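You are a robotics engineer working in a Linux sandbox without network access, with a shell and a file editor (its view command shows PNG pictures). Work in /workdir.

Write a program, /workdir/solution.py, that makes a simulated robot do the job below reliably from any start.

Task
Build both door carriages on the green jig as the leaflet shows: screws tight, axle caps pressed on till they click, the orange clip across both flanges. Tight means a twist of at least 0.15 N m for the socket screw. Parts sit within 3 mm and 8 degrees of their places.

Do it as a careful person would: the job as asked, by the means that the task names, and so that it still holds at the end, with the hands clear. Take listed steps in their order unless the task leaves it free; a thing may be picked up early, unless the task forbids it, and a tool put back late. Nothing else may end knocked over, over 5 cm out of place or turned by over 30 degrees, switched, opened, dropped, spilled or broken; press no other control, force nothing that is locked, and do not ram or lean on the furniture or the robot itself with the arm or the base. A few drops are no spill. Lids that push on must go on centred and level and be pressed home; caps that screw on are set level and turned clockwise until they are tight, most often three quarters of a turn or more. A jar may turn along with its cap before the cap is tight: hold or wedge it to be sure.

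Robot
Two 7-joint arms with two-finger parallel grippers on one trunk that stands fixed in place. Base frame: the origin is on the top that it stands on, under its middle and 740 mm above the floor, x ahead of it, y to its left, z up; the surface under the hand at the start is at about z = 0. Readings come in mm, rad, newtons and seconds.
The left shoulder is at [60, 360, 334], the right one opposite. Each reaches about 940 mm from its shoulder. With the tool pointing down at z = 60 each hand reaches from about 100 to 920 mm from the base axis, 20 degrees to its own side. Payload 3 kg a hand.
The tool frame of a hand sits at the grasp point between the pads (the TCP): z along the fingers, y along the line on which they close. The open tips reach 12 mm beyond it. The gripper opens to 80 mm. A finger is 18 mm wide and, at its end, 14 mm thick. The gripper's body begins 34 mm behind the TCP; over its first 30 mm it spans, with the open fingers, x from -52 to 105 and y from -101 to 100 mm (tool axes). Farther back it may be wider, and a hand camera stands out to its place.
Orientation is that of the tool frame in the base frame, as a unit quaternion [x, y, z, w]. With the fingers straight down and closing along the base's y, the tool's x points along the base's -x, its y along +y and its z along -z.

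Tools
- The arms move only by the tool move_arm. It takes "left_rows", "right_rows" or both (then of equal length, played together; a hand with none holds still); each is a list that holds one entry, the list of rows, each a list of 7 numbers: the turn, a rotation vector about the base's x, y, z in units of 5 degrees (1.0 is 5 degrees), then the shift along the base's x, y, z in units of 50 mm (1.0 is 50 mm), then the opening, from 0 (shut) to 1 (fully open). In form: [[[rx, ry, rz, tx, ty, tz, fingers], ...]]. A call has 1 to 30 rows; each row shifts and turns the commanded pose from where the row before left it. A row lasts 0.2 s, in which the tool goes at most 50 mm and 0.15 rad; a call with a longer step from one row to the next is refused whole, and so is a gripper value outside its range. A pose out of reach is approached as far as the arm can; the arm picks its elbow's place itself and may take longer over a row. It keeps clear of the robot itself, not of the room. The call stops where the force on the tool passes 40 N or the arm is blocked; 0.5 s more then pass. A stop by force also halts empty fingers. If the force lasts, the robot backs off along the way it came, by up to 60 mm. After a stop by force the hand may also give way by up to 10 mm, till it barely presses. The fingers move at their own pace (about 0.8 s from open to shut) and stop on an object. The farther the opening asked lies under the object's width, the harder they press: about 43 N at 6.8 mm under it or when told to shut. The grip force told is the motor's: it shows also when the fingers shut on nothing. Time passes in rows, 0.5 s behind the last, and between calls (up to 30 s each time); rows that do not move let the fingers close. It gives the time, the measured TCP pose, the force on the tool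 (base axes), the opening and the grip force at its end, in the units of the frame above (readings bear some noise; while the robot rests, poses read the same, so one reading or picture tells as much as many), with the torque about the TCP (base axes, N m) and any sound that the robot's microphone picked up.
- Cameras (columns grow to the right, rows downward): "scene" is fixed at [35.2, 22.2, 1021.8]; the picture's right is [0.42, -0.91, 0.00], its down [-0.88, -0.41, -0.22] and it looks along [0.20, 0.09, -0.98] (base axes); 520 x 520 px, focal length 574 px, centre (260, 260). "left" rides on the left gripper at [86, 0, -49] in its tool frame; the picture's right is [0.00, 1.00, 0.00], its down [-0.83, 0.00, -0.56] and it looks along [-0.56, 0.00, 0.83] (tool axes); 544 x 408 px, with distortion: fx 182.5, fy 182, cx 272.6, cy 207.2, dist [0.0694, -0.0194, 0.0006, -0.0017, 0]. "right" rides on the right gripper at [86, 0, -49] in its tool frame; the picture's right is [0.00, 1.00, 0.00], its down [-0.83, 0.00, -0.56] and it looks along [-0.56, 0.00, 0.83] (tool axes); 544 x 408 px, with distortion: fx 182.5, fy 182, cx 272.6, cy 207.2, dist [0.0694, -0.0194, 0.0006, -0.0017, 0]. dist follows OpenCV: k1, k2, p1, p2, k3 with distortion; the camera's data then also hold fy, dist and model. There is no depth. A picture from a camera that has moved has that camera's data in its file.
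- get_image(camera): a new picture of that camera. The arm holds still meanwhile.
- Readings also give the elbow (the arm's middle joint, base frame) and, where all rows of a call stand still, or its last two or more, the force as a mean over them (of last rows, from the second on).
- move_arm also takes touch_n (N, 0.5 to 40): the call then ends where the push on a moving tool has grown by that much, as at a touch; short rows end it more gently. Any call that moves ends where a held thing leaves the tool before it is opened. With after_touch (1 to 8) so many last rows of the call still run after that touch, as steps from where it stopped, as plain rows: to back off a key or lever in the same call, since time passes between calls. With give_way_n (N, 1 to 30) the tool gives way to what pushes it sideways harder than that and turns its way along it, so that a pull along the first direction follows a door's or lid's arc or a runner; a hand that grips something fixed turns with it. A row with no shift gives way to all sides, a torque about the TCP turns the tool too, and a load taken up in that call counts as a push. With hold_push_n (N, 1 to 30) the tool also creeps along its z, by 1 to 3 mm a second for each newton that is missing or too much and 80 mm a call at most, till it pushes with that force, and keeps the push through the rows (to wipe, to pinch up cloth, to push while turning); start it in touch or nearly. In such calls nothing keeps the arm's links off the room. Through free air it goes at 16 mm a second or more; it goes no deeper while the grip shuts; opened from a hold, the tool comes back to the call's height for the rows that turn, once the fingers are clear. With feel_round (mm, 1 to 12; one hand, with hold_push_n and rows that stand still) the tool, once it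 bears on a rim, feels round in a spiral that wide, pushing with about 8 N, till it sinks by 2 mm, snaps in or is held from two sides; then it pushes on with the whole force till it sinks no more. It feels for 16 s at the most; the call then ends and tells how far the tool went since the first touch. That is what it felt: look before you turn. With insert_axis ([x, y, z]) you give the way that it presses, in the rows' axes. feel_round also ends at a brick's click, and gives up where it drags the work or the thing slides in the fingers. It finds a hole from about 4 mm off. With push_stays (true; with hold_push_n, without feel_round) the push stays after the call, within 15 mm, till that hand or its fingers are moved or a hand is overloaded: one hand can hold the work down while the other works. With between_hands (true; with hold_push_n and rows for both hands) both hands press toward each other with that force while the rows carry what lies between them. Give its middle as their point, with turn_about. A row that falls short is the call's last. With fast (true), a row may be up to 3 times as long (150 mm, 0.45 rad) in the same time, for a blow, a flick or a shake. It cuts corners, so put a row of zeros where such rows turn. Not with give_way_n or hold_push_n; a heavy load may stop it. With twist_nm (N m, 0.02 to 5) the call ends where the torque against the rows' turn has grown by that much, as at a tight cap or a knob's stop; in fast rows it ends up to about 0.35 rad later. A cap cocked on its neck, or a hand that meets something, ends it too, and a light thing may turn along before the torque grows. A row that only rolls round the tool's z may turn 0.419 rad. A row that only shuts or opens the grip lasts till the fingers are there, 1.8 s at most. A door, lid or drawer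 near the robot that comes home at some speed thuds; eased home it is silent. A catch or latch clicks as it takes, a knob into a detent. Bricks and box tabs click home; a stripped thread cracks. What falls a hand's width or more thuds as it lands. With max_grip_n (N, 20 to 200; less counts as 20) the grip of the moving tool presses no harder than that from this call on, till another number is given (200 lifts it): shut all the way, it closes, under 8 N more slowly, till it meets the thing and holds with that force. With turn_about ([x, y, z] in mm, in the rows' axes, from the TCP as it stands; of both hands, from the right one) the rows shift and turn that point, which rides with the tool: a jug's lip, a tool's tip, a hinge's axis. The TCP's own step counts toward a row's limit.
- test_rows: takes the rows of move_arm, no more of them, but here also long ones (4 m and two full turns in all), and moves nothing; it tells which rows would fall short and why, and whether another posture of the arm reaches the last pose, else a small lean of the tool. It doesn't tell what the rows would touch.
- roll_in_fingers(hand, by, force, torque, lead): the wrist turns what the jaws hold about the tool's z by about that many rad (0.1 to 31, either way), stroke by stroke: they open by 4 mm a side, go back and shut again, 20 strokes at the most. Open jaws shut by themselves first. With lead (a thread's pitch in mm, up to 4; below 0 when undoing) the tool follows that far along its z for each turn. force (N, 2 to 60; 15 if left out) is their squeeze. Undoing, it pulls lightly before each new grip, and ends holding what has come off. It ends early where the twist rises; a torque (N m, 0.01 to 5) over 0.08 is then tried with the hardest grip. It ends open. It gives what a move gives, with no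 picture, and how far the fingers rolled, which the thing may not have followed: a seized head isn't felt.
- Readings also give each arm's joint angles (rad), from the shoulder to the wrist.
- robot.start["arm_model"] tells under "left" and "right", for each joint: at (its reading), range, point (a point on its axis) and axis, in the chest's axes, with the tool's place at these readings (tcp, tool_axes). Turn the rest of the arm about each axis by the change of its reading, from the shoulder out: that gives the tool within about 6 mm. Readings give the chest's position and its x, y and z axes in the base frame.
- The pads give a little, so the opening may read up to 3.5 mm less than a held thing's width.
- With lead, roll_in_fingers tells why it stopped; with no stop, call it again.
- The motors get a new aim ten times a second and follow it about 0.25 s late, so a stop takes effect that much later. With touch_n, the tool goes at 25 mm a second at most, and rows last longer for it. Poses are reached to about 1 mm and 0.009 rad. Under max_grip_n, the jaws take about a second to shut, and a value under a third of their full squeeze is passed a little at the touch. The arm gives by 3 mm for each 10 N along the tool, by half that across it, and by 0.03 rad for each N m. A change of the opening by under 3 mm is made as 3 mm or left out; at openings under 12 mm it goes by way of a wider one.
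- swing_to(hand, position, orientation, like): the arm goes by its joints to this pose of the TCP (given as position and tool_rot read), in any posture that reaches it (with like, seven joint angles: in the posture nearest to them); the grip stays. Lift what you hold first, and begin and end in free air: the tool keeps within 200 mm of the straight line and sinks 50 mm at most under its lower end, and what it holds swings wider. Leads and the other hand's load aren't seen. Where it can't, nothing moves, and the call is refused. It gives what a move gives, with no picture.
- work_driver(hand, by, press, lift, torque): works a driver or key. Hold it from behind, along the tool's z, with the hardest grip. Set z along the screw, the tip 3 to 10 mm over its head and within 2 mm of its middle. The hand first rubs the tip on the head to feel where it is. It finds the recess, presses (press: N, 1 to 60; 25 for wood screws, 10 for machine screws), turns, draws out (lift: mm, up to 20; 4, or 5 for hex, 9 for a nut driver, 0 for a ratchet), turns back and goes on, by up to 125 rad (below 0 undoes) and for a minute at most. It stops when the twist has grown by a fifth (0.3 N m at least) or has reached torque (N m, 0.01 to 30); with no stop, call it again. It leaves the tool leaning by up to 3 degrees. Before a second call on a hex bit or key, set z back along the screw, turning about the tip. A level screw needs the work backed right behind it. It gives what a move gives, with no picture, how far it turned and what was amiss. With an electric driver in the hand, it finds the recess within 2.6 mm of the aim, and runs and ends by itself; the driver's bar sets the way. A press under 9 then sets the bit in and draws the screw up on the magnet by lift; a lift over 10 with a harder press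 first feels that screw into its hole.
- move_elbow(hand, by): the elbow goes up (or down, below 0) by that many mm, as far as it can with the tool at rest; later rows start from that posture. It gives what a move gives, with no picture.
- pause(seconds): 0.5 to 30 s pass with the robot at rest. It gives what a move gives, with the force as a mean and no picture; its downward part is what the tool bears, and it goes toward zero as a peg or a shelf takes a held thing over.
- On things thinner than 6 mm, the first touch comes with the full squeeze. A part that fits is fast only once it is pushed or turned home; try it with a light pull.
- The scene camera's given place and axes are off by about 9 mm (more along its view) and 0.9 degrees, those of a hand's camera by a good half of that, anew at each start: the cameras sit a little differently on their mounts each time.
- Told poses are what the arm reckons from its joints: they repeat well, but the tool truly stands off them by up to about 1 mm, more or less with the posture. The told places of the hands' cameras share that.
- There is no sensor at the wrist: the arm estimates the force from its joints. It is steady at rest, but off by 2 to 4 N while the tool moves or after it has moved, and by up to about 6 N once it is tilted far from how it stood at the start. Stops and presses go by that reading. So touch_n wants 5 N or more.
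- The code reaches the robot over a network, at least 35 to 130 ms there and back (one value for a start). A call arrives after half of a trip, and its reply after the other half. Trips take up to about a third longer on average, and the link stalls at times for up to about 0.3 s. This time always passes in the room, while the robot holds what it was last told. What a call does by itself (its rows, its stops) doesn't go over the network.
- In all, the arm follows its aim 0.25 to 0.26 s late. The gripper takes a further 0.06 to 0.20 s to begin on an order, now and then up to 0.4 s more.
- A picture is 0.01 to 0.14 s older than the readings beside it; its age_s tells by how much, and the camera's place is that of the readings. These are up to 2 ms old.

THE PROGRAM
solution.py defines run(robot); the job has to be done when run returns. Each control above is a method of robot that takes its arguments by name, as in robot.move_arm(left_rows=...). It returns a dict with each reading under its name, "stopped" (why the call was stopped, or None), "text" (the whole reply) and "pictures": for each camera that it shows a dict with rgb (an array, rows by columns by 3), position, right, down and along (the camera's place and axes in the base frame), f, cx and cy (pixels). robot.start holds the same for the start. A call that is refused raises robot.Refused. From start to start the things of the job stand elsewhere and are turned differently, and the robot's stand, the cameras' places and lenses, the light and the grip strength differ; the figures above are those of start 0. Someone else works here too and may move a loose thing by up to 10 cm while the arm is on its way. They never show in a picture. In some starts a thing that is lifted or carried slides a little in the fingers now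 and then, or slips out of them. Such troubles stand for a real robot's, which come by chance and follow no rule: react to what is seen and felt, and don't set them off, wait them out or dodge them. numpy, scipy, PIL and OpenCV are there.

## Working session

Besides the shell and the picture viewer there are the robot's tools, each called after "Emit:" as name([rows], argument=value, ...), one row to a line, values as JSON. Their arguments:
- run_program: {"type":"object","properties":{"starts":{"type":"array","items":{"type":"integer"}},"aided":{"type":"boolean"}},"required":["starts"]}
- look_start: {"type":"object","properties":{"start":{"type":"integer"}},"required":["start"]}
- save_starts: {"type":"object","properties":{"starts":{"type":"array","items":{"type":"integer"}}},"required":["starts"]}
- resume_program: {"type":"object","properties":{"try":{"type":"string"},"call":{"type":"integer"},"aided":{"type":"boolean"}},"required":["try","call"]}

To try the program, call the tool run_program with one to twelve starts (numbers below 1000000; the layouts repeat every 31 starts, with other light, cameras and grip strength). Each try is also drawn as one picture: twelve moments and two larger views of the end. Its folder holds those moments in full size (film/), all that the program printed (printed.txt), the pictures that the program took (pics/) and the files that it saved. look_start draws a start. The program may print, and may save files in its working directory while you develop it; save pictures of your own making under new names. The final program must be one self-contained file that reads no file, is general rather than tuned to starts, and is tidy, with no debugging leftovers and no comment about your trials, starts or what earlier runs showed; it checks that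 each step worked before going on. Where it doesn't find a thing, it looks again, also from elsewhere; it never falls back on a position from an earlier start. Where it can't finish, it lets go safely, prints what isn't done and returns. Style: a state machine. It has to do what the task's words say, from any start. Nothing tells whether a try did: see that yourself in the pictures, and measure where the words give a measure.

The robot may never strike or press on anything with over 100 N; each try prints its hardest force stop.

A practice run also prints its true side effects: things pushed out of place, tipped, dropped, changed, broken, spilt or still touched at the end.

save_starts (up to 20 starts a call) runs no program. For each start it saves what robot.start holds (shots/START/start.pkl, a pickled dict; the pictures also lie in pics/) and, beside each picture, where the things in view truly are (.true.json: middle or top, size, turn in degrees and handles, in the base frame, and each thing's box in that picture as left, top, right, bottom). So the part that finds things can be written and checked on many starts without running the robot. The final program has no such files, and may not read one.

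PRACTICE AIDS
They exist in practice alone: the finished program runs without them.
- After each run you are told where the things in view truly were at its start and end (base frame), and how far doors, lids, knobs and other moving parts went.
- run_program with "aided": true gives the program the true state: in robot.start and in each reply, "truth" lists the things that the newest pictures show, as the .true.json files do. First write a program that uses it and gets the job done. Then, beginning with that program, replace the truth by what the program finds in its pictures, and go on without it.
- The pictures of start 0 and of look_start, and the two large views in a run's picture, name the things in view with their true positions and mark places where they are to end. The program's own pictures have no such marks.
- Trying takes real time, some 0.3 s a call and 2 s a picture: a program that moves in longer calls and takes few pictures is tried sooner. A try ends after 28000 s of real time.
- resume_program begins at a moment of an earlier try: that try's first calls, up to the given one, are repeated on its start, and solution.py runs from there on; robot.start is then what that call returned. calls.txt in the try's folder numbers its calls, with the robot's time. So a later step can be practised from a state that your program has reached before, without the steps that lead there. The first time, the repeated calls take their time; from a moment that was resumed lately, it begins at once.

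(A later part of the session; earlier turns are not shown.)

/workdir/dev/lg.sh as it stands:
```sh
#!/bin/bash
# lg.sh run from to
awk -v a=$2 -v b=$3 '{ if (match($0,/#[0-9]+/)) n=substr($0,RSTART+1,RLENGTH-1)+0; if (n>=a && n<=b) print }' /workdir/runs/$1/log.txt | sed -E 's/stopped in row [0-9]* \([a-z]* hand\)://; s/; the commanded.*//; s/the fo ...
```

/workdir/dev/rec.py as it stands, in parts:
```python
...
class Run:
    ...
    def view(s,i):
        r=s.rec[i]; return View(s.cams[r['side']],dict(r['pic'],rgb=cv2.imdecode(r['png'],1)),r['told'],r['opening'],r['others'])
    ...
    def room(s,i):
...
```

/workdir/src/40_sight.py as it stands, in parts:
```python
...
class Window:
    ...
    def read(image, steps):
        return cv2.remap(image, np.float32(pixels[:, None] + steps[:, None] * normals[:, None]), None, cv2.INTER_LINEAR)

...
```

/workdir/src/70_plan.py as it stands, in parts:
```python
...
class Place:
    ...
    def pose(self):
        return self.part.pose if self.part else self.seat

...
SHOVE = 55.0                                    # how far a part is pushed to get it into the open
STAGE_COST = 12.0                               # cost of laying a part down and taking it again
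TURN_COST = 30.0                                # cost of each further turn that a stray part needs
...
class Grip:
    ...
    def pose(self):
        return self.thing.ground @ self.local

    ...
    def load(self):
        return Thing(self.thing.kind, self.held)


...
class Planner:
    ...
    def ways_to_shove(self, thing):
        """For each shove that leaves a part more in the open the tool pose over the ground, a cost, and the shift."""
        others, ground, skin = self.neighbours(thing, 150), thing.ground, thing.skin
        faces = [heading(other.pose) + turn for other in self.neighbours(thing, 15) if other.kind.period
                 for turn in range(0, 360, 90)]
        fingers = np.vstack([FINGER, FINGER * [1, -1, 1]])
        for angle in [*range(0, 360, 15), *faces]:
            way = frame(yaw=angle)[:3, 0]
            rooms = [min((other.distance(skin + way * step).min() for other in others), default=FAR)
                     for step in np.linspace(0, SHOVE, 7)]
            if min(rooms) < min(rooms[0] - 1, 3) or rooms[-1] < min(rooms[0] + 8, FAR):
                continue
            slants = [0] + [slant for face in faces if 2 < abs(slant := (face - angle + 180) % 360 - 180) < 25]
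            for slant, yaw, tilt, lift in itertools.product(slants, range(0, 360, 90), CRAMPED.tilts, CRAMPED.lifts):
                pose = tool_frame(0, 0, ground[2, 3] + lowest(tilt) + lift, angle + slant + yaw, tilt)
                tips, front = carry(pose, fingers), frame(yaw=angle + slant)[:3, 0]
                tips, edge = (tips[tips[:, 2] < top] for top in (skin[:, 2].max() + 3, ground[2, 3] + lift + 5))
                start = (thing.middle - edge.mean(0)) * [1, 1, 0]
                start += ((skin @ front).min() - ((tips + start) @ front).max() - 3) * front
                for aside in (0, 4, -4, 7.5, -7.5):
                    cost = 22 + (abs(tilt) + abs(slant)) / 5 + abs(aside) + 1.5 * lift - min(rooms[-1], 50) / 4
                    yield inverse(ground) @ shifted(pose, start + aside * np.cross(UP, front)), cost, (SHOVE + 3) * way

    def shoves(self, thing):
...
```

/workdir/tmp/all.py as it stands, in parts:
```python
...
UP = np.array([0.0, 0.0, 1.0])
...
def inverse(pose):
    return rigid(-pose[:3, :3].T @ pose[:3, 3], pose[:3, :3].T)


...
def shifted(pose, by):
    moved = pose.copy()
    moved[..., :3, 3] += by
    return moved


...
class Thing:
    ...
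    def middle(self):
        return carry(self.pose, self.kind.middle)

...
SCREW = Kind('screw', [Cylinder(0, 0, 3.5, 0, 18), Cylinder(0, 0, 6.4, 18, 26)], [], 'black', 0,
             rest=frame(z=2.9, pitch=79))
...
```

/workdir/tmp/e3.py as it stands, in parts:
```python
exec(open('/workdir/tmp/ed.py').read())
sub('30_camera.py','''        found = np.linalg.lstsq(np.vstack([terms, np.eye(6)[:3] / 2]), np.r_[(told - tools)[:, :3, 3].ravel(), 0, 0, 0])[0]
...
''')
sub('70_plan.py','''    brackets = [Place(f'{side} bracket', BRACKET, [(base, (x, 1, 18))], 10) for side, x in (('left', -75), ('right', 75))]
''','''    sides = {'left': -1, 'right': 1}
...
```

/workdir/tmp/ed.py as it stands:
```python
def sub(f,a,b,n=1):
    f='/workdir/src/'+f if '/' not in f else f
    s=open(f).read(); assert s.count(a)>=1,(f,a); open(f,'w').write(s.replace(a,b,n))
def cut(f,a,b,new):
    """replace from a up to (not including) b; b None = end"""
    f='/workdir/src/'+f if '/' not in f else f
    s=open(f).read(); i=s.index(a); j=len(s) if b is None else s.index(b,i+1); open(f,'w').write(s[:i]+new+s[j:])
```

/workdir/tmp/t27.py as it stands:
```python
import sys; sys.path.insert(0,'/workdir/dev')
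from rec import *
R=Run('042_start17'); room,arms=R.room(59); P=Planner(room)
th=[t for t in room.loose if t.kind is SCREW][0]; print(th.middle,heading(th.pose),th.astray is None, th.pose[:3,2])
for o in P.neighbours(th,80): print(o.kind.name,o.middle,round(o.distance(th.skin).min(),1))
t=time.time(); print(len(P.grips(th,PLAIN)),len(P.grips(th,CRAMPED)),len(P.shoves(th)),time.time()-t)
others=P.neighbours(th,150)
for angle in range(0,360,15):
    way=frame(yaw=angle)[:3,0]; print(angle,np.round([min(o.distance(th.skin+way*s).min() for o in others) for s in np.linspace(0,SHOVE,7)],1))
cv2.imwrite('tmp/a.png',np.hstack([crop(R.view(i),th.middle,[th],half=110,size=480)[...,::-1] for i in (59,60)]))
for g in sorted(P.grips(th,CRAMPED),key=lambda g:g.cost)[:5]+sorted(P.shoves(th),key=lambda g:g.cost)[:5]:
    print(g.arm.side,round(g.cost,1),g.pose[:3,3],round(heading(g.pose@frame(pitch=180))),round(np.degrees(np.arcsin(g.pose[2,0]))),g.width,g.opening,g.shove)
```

```bash
cd /workdir; dev/lg.sh 044_start51 74 100; grep -n "passed its limit" runs/044_start51/log.txt | cut -c1-600; echo ....; dev/lg.sh 044_start51 574 590; echo ....; grep -n "XX cap" runs/044_start44/log.txt; n=$(grep -A1 "XX cap" runs/044_start44/log.txt | grep -o "#[0-9]*" | tr -d '#'); for k in $n; do dev/lg.sh 044_start44 $((k-1)) $((k+5)); echo; done
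```

```text
 #74 132.4 r n=4  at [157.6,-75.3,55.9] F[-0.6,-0.5,-1.6] op 26.6  
== CHOOSE left bracket #74
 #75 test left hand would fall short: row 1,2 (row 1: joint 2,4 at its end (1 is at the shoulder); short by 702.0 mm and 0.419 rad; no clear posture reaches the last pose from here; it does with the t
 #76 test every row is in reach
 grip screw [57.7,-153.8,5.4] right direct=False yaw 15 tilt 34 shove [-56,-15,0] astray False at [-14.8,-13.4,16.8] w 0 op 0 cost 16.5 cpu 6.4
== SHOVE left bracket #76
 #77 test every row is in reach
 #78 145.8 r n=28  at [208.7,-100.9,106.5] F[4,2.7,1.2] op 0.0  
 #79 147.7 r n=6  at [97.2,-145,50.5] F[0.6,1,0.7] op 0.0  
 #80 test every row is in reach
 #81 150.2 r n=9 {'touch_n': 9} at [86.1,-146.2,17.1] F[2.2,-0.4,1.5] op 0.0  
 #82 152.7 r n=15 {'touch_n': 9} at [58,-154.3,19.4] F[0.6,-0.4,0.4] op 0.2  [' the force on the tool passed its limit at 40 N (the readings are from after the stop)
 #83 153.6 r n=1  at [61.9,-153.4,19.5] F[0.3,-1.1,1.2] op 0.0  
 #84 155.0 r n=4  at [73,-150.5,57.8] F[0,0.2,1.3] op 0.0  
== CHOOSE left bracket #84
== INSPECT left bracket #84
 #85 160.4 r n=23  at [244.2,-654.9,270.1] F[1.3,2.8,-1] op 0.0  
 #86 162.0 swing r n=0  at [244.6,-656.1,270.3] F[2.5,0.4,1.1] op 0.0  
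 #87 168.3 l n=28  at [215,-123.5,132.6] F[-0.3,0.6,0.9] op 80.0  
 #88 169.3 l n=2  at [138.1,-151.6,116.5] F[-0.7,-1.2,1.1] op 80.0  
 #89 171.6 swing l n=0  at [98.3,-161.1,108.2] F[-0.9,-1.5,0.6] op 80.0  
 #90 look l [23]
 #91 178.3 l n=27  at [64,-160.5,123.3] F[-0.2,-1,1.6] op 80.0  
 #92 look l [24]
 #93 185.1 l n=27  at [66.4,-160.3,122] F[-0.6,0,0.5] op 80.0  
 #94 look l [25]
 locate screw [45.1,-154.9,6.1] tilt 83 out 0.73 sup 0.72 shown 1.00 TRUE d=[-0.1,-1.1,-1.1] yaw=105.0 tilt=79
== CHOOSE left bracket #94
 #95 test left hand would fall short: row 1,2 (row 1: the arm would meet the robot's body; short by 22.0 mm and 0.401 rad; another posture of the arm reaches the last pose)
 #96 test left hand would fall short: row 1,2 (row 1: the arm would meet the robot's body; short by 23.0 mm and 0.419 rad; another posture of the arm reaches the last pose)
 #97 test left hand would fall short: row 1,2 (row 1: the arm would meet the robot's body; short by 15.0 mm and 0.262 rad; another posture of the arm reaches the last pose)
 #98 test left hand would fall short: row 1,2 (row 1: the arm would meet the robot's body; short by 27.0 mm and 0.541 rad; another posture of the arm reaches the last pose)
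 grip screw [45.1,-154.9,5.4] left direct=False yaw 79 tilt 20 shove False astray False at [13.2,-1.4,16.2] w 27 op 39.5 cost 17.0 cpu 9.8
== APPROACH left bracket #98
 #99 test left hand would fall short: row 1,2 (row 1: the arm would meet the robot's body; short by 22.0 mm and 0.401 rad; another posture of the arm reaches the last pose)
 #100 204.0 l n=28  at [308.4,-258.8,120.4] F[1.1,0.1,1.7] op 40.0  
96:      #82 152.7 move_ r n=15 {'touch_n': 9} at [58.0, -154.3, 19.4] F[0.6, -0.4, 0.4] op 0.2  ['stopped in row 10 (right hand): the force on the tool passed its limit at 40 N (the readings are from after the stop); the commanded pose is now the m']
786:      #582 901.0 move_ l n=3 {'hold_push_n': 8, 'feel_round': 4} at [331.5, 120.1, 40.2] F[0.9, 0.0, 0.7] op 32.4  ['the left tool went since the first touch: [-1.0, 1.8, -0.2]', 'stopped in row 3 (left hand): the force on the tool passed its limit at 40 N (the readings are from after the stop); the commanded pose is now the mea']
....
 #574 873.4 l n=3  at [373.1,567.7,36.4] F[-1.9,0.3,1.1] op 33.0  
== CARRY wheel on the right axle of the left bracket #574
 #575 879.8 l n=26  at [331.1,119.3,73.3] F[-0.9,-0.5,0.6] op 33.0  
 #576 look l [85]
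 refit wheel ['STEADY'] moved [0,0,-0.1] turn [0,0,0] sup 0.42 out 0.74 fill 0.84 -> [331.7,119.5,64.1] -60.4 TRUE d=[-0.7,0.5,-0.1] yaw=125.0 tilt=0
 refit wheel ['SLID'] moved [0,0,-0.3] turn [0,0,0] sup 0.44 out 0.74 fill 0.84 -> [331.7,119.4,63.9] -60.4 TRUE d=[-0.7,0.6,0.1] yaw=125.0 tilt=0
 refit bracket ['SETTLED'] moved [-0.4,-0.2,0] turn [0,0,0.8] sup 0.66 out 0.70 fill 0.86 -> [317,155.9,31] -89.6 TRUE d=[-1,-0.9,0] yaw=-90.0 tilt=0
 #577 881.1 l n=2  at [331.9,118.8,62.2] F[-0.6,0.2,1.7] op 33.0  
== FIT wheel on the right axle of the left bracket #577
 #578 look l [86]
 refit wheel ['STEADY'] moved [0,0.1,-0.1] turn [0,0,0] sup 0.44 out 0.44 fill 0.88 -> [332.7,119.2,53.1] -59.5 TRUE d=[-0.7,-0.2,0.9] yaw=126.0 tilt=0
 refit wheel ['SLID'] moved [-0.1,0,-0.3] turn [0,0,0] sup 0.45 out 0.44 fill 0.90 -> [332.7,119.1,52.9] -59.5 TRUE d=[-0.7,-0.1,1.1] yaw=126.0 tilt=0
 refit bracket ['SETTLED'] moved [0.1,0.2,0] turn [0,0,0] sup 0.63 out 0.70 fill 0.86 -> [317.1,156.1,31] -89.6 TRUE d=[-1.1,-1.1,0] yaw=-90.0 tilt=0
 #579 882.4 l n=2  at [331.9,118.7,62.3] F[-0.6,0.3,1.7] op 33.0  
 #580 883.9 l n=11 {'touch_n': 7} at [332.8,118.3,57.6] F[-0.1,1,0.4] op 33.0  [" TOUCH
 #581 look l [87]
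 refit wheel ['STEADY'] moved [-0.1,0,-0.1] turn [0,0,0] sup 0.46 out 0.33 fill 0.90 -> [333.3,118.8,48.5] -59.6 TRUE d=[-0.3,0.2,0.5] yaw=126.0 tilt=0
 refit wheel ['SLID'] moved [-0.1,0,-0.3] turn [0,0,0] sup 0.46 out 0.33 fill 0.91 -> [333.3,118.7,48.3] -59.6 TRUE d=[-0.3,0.3,0.7] yaw=126.0 tilt=0
 #582 901.0 l n=3 {'hold_push_n': 8,'feel_round': 4} at [331.5,120.1,40.2] F[0.9,0,0.7] op 32.4  ['the left tool went since the first touch: [-1,1.8,-0.2]',' the force on the tool passed its limit at 
 #583 901.9 l n=1 {'touch_n': 7} at [331.6,120.2,40.8] F[-0.4,-0.7,-0.6] op 32.4  
 #584 902.9 l n=1  at [331.6,120.2,40.8] F[-0.8,-0.7,-0.3] op 40.4  
 #585 904.5 l n=5  at [331.1,120.2,81.1] F[-0.3,-0.5,0.1] op 40.4  
== CHECK wheel on the right axle of the left bracket #585
 #586 look l [88]
 refit wheel ['SETTLED'] moved [-0.9,-0.2,0] turn [0,0,0] sup 0.55 out 0.61 fill 1.00 -> [332,119.1,29.8] -89.6 TRUE d=[-1,-1.1,0.2] yaw=131.0 tilt=0
== CHOOSE wheel on the right axle of the left bracket #586
 grip wheel [301.5,283.8,5.8] right direct=True yaw 135 tilt 0 shove False astray False at [0,0,14.5] w 34 op 49.0 cost 4.6 cpu 0.3
== APPROACH wheel on the left axle of the right bracket #586
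 #587 910.2 l n=23  at [244.7,654.1,270.5] F[-0.5,-1.1,1] op 40.4  
 #588 test right hand would fall short: row 1,2 (row 1: joint 2,4 at its end (1 is at the shoulder); short by 781.0 mm and 2.374 rad; another posture of the arm reaches the last pose)
 #589 916.8 r n=28  at [609.4,22.9,400.2] F[0.4,-0.4,0.7] op 49.4  
 #590 919.4 r n=10  at [394.8,253.3,149.2] F[3.3,-0.1,-0.1] op 49.4  
....
931:  XX cap let go at 10.7
1021:  XX cap let go at 0.3
 #663 915.9 r n=2  at [331.6,91.5,62] F[-1.6,1.1,1.4] op 14.4  
 XX cap let go at 10.7
 #664 917.4 r n=1  at [331.6,91.4,62] F[-1.5,1,1.4] op 23.4  
 #665 918.2 r n=1  at [331.6,91.5,62] F[-1.6,1.1,1.4] op 23.4  
 #666 919.8 r n=5  at [331.1,90.7,102.2] F[-1.7,0.6,-0.3] op 23.4  
== CHECK cap on the left axle of the left bracket #666
 #667 look r [106]
 refit cap ['SETTLED'] moved [-0.1,-1.6,0] turn [0,0,0] sup 0.69 out 0.87 fill 1.00 -> [332.3,89.3,44.1] -90.4 TRUE d=[-0.3,1.7,-0.1] yaw=20.0 tilt=0
== PRESS cap on the left axle of the left bracket #667
 #668 921.2 r n=3  at [332,91.1,96.6] F[-1.3,-0.3,0.5] op 13.4  
 #669 922.2 r n=1  at [332,91.1,96.5] F[-1.3,-0.2,0.6] op 0.0  

 #717 987.2 r n=6 {'touch_n': 7} at [332.1,-57.6,52.3] F[-0.4,0.1,2.6] op 15.0  
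 XX cap let go at 0.3
 #718 988.2 r n=1  at [332.2,-57.4,51.3] F[0.3,0.5,1.3] op 23.0  ['heard: snap']
 #719 989.0 r n=1  at [332.1,-57.4,51.4] F[0.4,0.6,1.4] op 23.0  
 #720 990.6 r n=5  at [331.9,-53.5,91.9] F[1.8,0.5,0.5] op 23.0  
== CHECK cap on the left axle of the right bracket #720
 #721 look r [117]
 refit cap ['SETTLED'] moved [0.1,0.6,0] turn [0,0,0] sup 0.65 out 0.89 fill 1.00 -> [332.7,-58.6,42.1] -90.5 TRUE d=[-0.7,0.6,1.9] yaw=86.0 tilt=0
== CHOOSE cap on the left axle of the right bracket #721
 grip cap [344.1,-432.7,5.1] right direct=True yaw 105 tilt -11 shove False astray False at [0.2,-0.7,15.4] w 16 op 31.0 cost 3.4 cpu 0.1
== APPROACH cap on the right axle of the right bracket #721
 #722 test every row is in reach
 #723 994.7 r n=15  at [356.2,-437.7,100] F[-0.6,-0.4,-0.1] op 31.0  
```

```bash
cd /workdir; cat > tmp/t30.py <<'EOF'
import sys; sys.path.insert(0,'/workdir/dev')
from rec import *
import os
for d in sorted(glob.glob('runs/04[2-4]_*')):
    rec=pickle.load(open(d+'/rec.pkl','rb'))['rec']; z={}
    for r in rec:
        if r['state']=='REVIEW':
            for t in r['truth']:
                if t['name']=='axle cap': z[round(t['centre'][1]/20)]=t['centre'][2]
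    print(os.path.basename(d),[z[k] for k in sorted(z,reverse=True)])
R=Run('044_start51'); room,arms=R.room(25); th=min([t for t in room.loose if t.kind is SCREW],key=lambda t:t.middle[0]); print(th.middle)
cv2.imwrite('tmp/a.png',np.hstack([R.view(i).rgb[...,::-1] for i in (23,24,25)]))
EOF
python tmp/t30.py; grep -n "shove \[" -A9 runs/042_start20/log.txt | cut -c1-220
```

```text
042_start12 [43.0, 43.0, 43.0, 43.0]
042_start13 [43.0, 43.0, 43.0, 43.0]
042_start14 [43.0, 43.0, 43.0, 43.0]
042_start15 [43.0, 43.0, 43.0, 43.0]
042_start16 [43.0, 43.0, 43.0, 43.0]
042_start17 []
042_start18 [43.0, 43.0, 43.0, 43.0]
042_start19 [43.0, 43.0, 43.0, 43.0]
042_start20 [43.0, 43.0, 43.0, 43.0]
043_start17 [43.0, 43.0, 43.0, 43.0]
044_start33 [43.0, 43.0, 44.0, 43.0]
044_start44 [44.0, 43.0, 44.0, 43.0]
044_start45 [43.0, 43.0, 43.0, 43.0]
044_start46 [43.0, 43.0, 44.0, 43.0]
044_start47 [43.0, 43.0, 43.0, 43.0]
044_start48 [43.0, 43.0, 43.0, 43.0]
044_start49 [43.0, 43.0, 43.0, 43.0]
044_start51 [43.0, 43.0, 43.0, 43.0]
[  34.9 -159.7    7.5]
88:  grip screw [57.4, -155.7, 5.4] right direct=False yaw 15 tilt 34 shove [-56.0, -15.0, -0.0] astray False at [-12.8, -17.4, 16.8] w 0 op 0 cost 20.9 cpu 2.4
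89-== SHOVE left bracket #75
90-      #76 test every row is in reach
91-      #77 136.5 move_ r n=28  at [208.5, -96.7, 106.6] F[-2.0, -3.5, 1.0] op 0.0  
92-      #78 138.3 move_ r n=6  at [96.1, -140.5, 50.0] F[-2.3, -0.9, 2.0] op 0.0  
93-      #79 test every row is in reach
94-      #80 140.8 move_ r n=9 {'touch_n': 9} at [86.5, -142.0, 17.0] F[-3.7, -4.2, 0.3] op 0.0  
95-      #81 142.9 move_ r n=15 {'touch_n': 9} at [65.2, -147.4, 17.6] F[-3.9, -4.2, -1.5] op 0.0  ["stopped in row 8 (right hand): the force on the tool changed by as much as was asked; the commanded pose now lies on th
96-      #82 143.7 move_ r n=1  at [69.5, -146.0, 17.2] F[-5.0, -2.8, 0.5] op 0.0  
97-      #83 145.1 move_ r n=4  at [81.1, -143.7, 55.1] F[-3.4, -3.6, -1.2] op 0.0  
```

View /workdir/tmp/a.png

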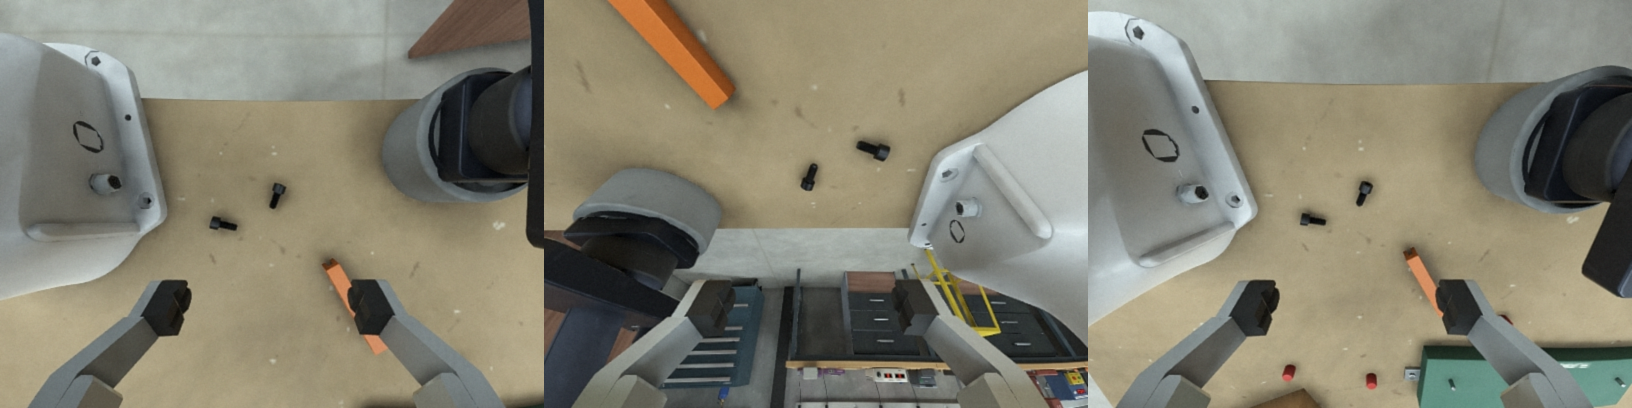

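```bash
cd /workdir; cat > tmp/e4.py <<'EOF'
exec(open('/workdir/tmp/ed.py').read())
sub('70_plan.py','''                for aside in (0, 4, -4, 7.5, -7.5):
                    cost = 22 + (abs(tilt) + abs(slant)) / 5 + abs(aside) + 1.5 * lift - min(rooms[-1], 50) / 4
                    yield inverse(ground) @ shifted(pose, start + aside * np.cross(UP, front)), cost, (SHOVE + 3) * way
''','''                wedging = max(pose[:3, 2] @ way, 0)             # tips that point ahead may ride up on the part
                cost = 22 + (abs(tilt) + abs(slant)) / 5 + 1.5 * lift + 30 * wedging - gain
                for aside in (0, 4, -4, 7.5, -7.5):
                    local = inverse(ground) @ shifted(pose, start + aside * np.cross(UP, front))
                    yield local, cost + abs(aside), (SHOVE + 3) * way
''')
sub('70_plan.py','''            slants = [0] +''','''            gain = min(rooms[-1], 50) / 4 - max(BACK - (thing.middle + SHOVE * way)[0], 0) / 5
            slants = [0] +''')
sub('70_plan.py','''STAGE_COST = 12.0 ''','''BACK = 110.0                                    # behind this x a part is hard to reach and near the table's edge
STAGE_COST = 12.0 ''')
EOF
python tmp/e4.py; dev/build.sh; python tmp/t27.py | tail -6; for p in "45 654 672" "46 74 84" "47 362 374" "33 703 714"; do set -- $p; echo "--- $1"; dev/lg.sh 044_start$1 $2 $3 | grep -v refit; done
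```

```text
2559 solution.py
left 22.5 [ 394.6 -336.9   14.2] 113 0 27 39.5 None
right 24.0 [ 425.2 -320.1   13.9] 116 0 0 0 [-52.  -25.6  -0. ]
right 24.1 [ 425.2 -320.1   13.9] -64 0 0 0 [-52.  -25.6  -0. ]
right 25.6 [ 425.2 -320.1   13.9] 116 0 0 0 [-56. -15.  -0.]
right 25.6 [ 425.2 -320.1   13.9] -64 0 0 0 [-56. -15.  -0.]
left 28.7 [ 425.2 -320.1   13.9] -64 0 0 0 [-52.  -25.6  -0. ]
--- 45
 #654 896.7 l n=12  at [304.3,593.9,219.8] F[-0.8,-0.1,-0.4] op 46.1  
 #655 899.4 swing l n=0  at [286.3,616.6,235.6] F[-0.6,-1,0] op 46.1  
 #656 900.6 l n=3  at [245.3,655.8,270.3] F[0.3,-0.4,-0.4] op 46.1  
 #657 test right hand would fall short: row 1,2 (row 1: the arm would meet the robot's body; short by 834.0 mm and 1.972 rad; another posture of the arm reaches the last pose)
 #658 907.1 r n=28  at [602.9,41.6,416.5] F[1.3,-2,-1.1] op 49.3  
 #659 910.8 r n=15  at [268.3,314.5,70.7] F[0.6,0.5,-1.2] op 49.3  
 #660 911.8 r n=2  at [268.9,314,100.3] F[1.5,0.9,-2.1] op 49.3  
 REFUSED swing_to was refused: it found no way there; nothing moved
 !! TROUBLE swing_to was refused: it found no way there; nothing moved
== RECOVER wheel on the right axle of the right bracket #660
== CHOOSE wheel on the right axle of the right bracket #660
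 grip wheel [270,319.6,5.8] right direct=True yaw -104 tilt 11 shove False astray False at [-0.7,0.4,15.4] w 34 op 49.0 cost 5.8 cpu 0.2
== APPROACH wheel on the right axle of the right bracket #660
 #661 test right hand would fall short: row 1,2 (row 1: the arm would meet the other arm; short by 10.0 mm and 1.012 rad; another posture of the arm reaches the last pose)
 #662 918.6 r n=25  at [408.2,242.8,135.2] F[0.5,0.3,-0.1] op 49.3  
 #663 920.4 swing r n=0  at [400.8,242.5,130.4] F[0.3,0,-1.1] op 49.3  
 #664 924.7 r n=18  at [268.8,314.3,70.3] F[1.2,-0.2,-0.8] op 49.3  
 #665 925.7 r n=2  at [268.7,314.5,99.5] F[0.7,0.3,-2.8] op 49.3  
 REFUSED swing_to was refused: it found no way there; nothing moved
 !! TROUBLE swing_to was refused: it found no way there; nothing moved
== RECOVER wheel on the right axle of the right bracket #665
== CHOOSE wheel on the right axle of the right bracket #665
 grip wheel [270,319.6,5.8] right direct=True yaw -134 tilt 11 shove False astray False at [-0.4,0.7,15.4] w 34 op 49.0 cost 7.7 cpu 0.2
== APPROACH wheel on the right axle of the right bracket #665
 #666 test every row is in reach
 #667 928.6 r n=7  at [266.5,316.3,70.6] F[1.8,0.4,-0.4] op 49.3  
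 #668 test every row is in reach
 #669 look r [111]
== CHOOSE wheel on the right axle of the right bracket #669
 grip wheel [270.8,318.8,5.8] right direct=True yaw -135 tilt 11 shove False astray False at [-0.5,-0.5,15.4] w 34 op 49.0 cost 6.9 cpu 0.4
== APPROACH wheel on the right axle of the right bracket #669
 #670 test every row is in reach
 #671 931.6 r n=6  at [267.3,315.7,70.3] F[1,0.1,-0.6] op 49.3  
 #672 933.1 swing r n=0  at [267.6,315.7,70.4] F[0.6,0.5,-2.9] op 49.3  
--- 46
 #74 look l [25]
== CHOOSE left bracket #74
 grip bracket [250.9,304.6,13] right direct=False yaw 125 tilt -0 shove False astray False at [26,-31.5,22.5] w 4 op 19.0 cost 6.2 cpu 0.8
== APPROACH right bracket #74
 #75 123.6 l n=18  at [388.3,559,239.9] F[0.8,-0.1,0.9] op 12.8  
 #76 126.3 swing l n=0  at [362.3,584.2,246.7] F[-0.4,-0.2,1.5] op 12.8  
 #77 127.9 l n=5  at [245.8,655.7,271.1] F[-0.2,-1,2.2] op 12.8  
 #78 test right hand would fall short: row 1,2 (row 1: joint 2,4 at its end (1 is at the shoulder); short by 771.0 mm and 2.531 rad; another posture of the arm reaches the last pose)
 #79 134.4 r n=28  at [567.7,34,391.4] F[0.7,-0.8,1.7] op 18.8  
 #80 137.3 r n=12  at [273.1,260.7,103.1] F[1.5,0.2,-0.3] op 18.8  
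 REFUSED swing_to was refused: it found no way there; nothing moved
 !! TROUBLE swing_to was refused: it found no way there; nothing moved
== RECOVER right bracket #80
== CHOOSE right bracket #80
 grip bracket [250.9,304.6,13] right direct=False yaw 125 tilt -22 shove False astray False at [27.5,-31.5,22.5] w 4 op 19.0 cost 8.5 cpu 0.9
== APPROACH right bracket #80
 #81 test every row is in reach
 #82 140.6 r n=8  at [230.6,202.4,192.1] F[-1.2,0.9,1.6] op 18.8  
 #83 142.9 swing r n=0  at [230.2,198.3,185.9] F[0.2,0.8,0] op 18.8  
 #84 144.5 r n=5  at [247.2,255.7,76.5] F[-0.1,0.4,0.9] op 18.8  
--- 47
 #362 540.8 l n=7 {'touch_n': 9} at [208.1,-249.5,14.9] F[1.1,-0.2,0.7] op 42.1  
 #363 542.4 l n=1  at [208.4,-249.5,15.1] F[1,-0.2,0.9] op 25.9  
 #364 look l [64]
 #365 543.8 l n=3  at [209.1,-247.5,37.1] F[0.2,-0.3,-0.9] op 25.9  
== STAGE screw in the right bracket #365
 #366 look l [65]
 #367 548.9 l n=17  at [253.1,-259.7,39.7] F[0.2,0.4,-0.4] op 25.9  
 #368 549.9 l n=2  at [253.1,-259.4,69.4] F[0.3,0,0.4] op 25.9  
 REFUSED swing_to was refused: it found no way there; nothing moved
 !! TROUBLE swing_to was refused: it found no way there; nothing moved
== RECOVER screw in the right bracket #368
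 #369 551.5 l n=5  at [258.2,-259.3,119.9] F[1.4,0.9,-0.1] op 25.9  
== STAGE screw in the right bracket #369
 #370 look l [66]
 #371 555.5 l n=11  at [172.8,-134.8,35.4] F[1.7,0.5,1.1] op 25.9  
 #372 556.5 l n=2  at [173.6,-134.7,65.5] F[0,1.1,0.6] op 25.9  
 #373 558.3 swing l n=0  at [162.7,-118.7,70.3] F[2.1,1.2,0.5] op 25.9  
 #374 559.2 l n=2  at [162.2,-119.4,39.5] F[1.1,1.1,2.3] op 25.9  
--- 33
 #703 935.3 r n=2  at [246.2,-139.5,38.6] F[1,0.4,0.6] op 31.0  
 #704 936.3 r n=2  at [245.7,-139.8,39.3] F[1.4,-0.1,-0.7] op 31.0  
 #705 938.2 r n=7 {'touch_n': 9} at [247.3,-140,15.5] F[2.2,1.5,0.5] op 31.0  
 #706 939.4 r n=1  at [247.8,-139.9,15.7] F[0.2,0.2,1.2] op 14.8  
 #707 look r [118]
 #708 940.6 r n=3  at [245.6,-140.3,37] F[2.1,-0.2,0.1] op 14.8  
== CARRY cap on the right axle of the right bracket #708
 #709 943.2 r n=9  at [270.9,-80.7,67.3] F[0.6,-0.6,0.4] op 14.8  
 REFUSED swing_to was refused: it found no way there; nothing moved
 !! TROUBLE swing_to was refused: it found no way there; nothing moved
== RECOVER cap on the right axle of the right bracket #709
 #710 944.8 r n=5  at [268.5,-84.2,117.4] F[2,1,-0.5] op 14.8  
== STAGE cap on the right axle of the right bracket #710
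 #711 look r [119]
 #712 948.8 r n=13  at [288.1,36.6,82.8] F[1.6,-1.5,0.2] op 14.8  
 #713 949.9 swing r n=0  at [281.8,43,80.9] F[0.9,0.3,-0.2] op 14.8  
 #714 953.8 r n=17  at [191.2,23.2,40.7] F[0.7,2,1.4] op 14.5  
```

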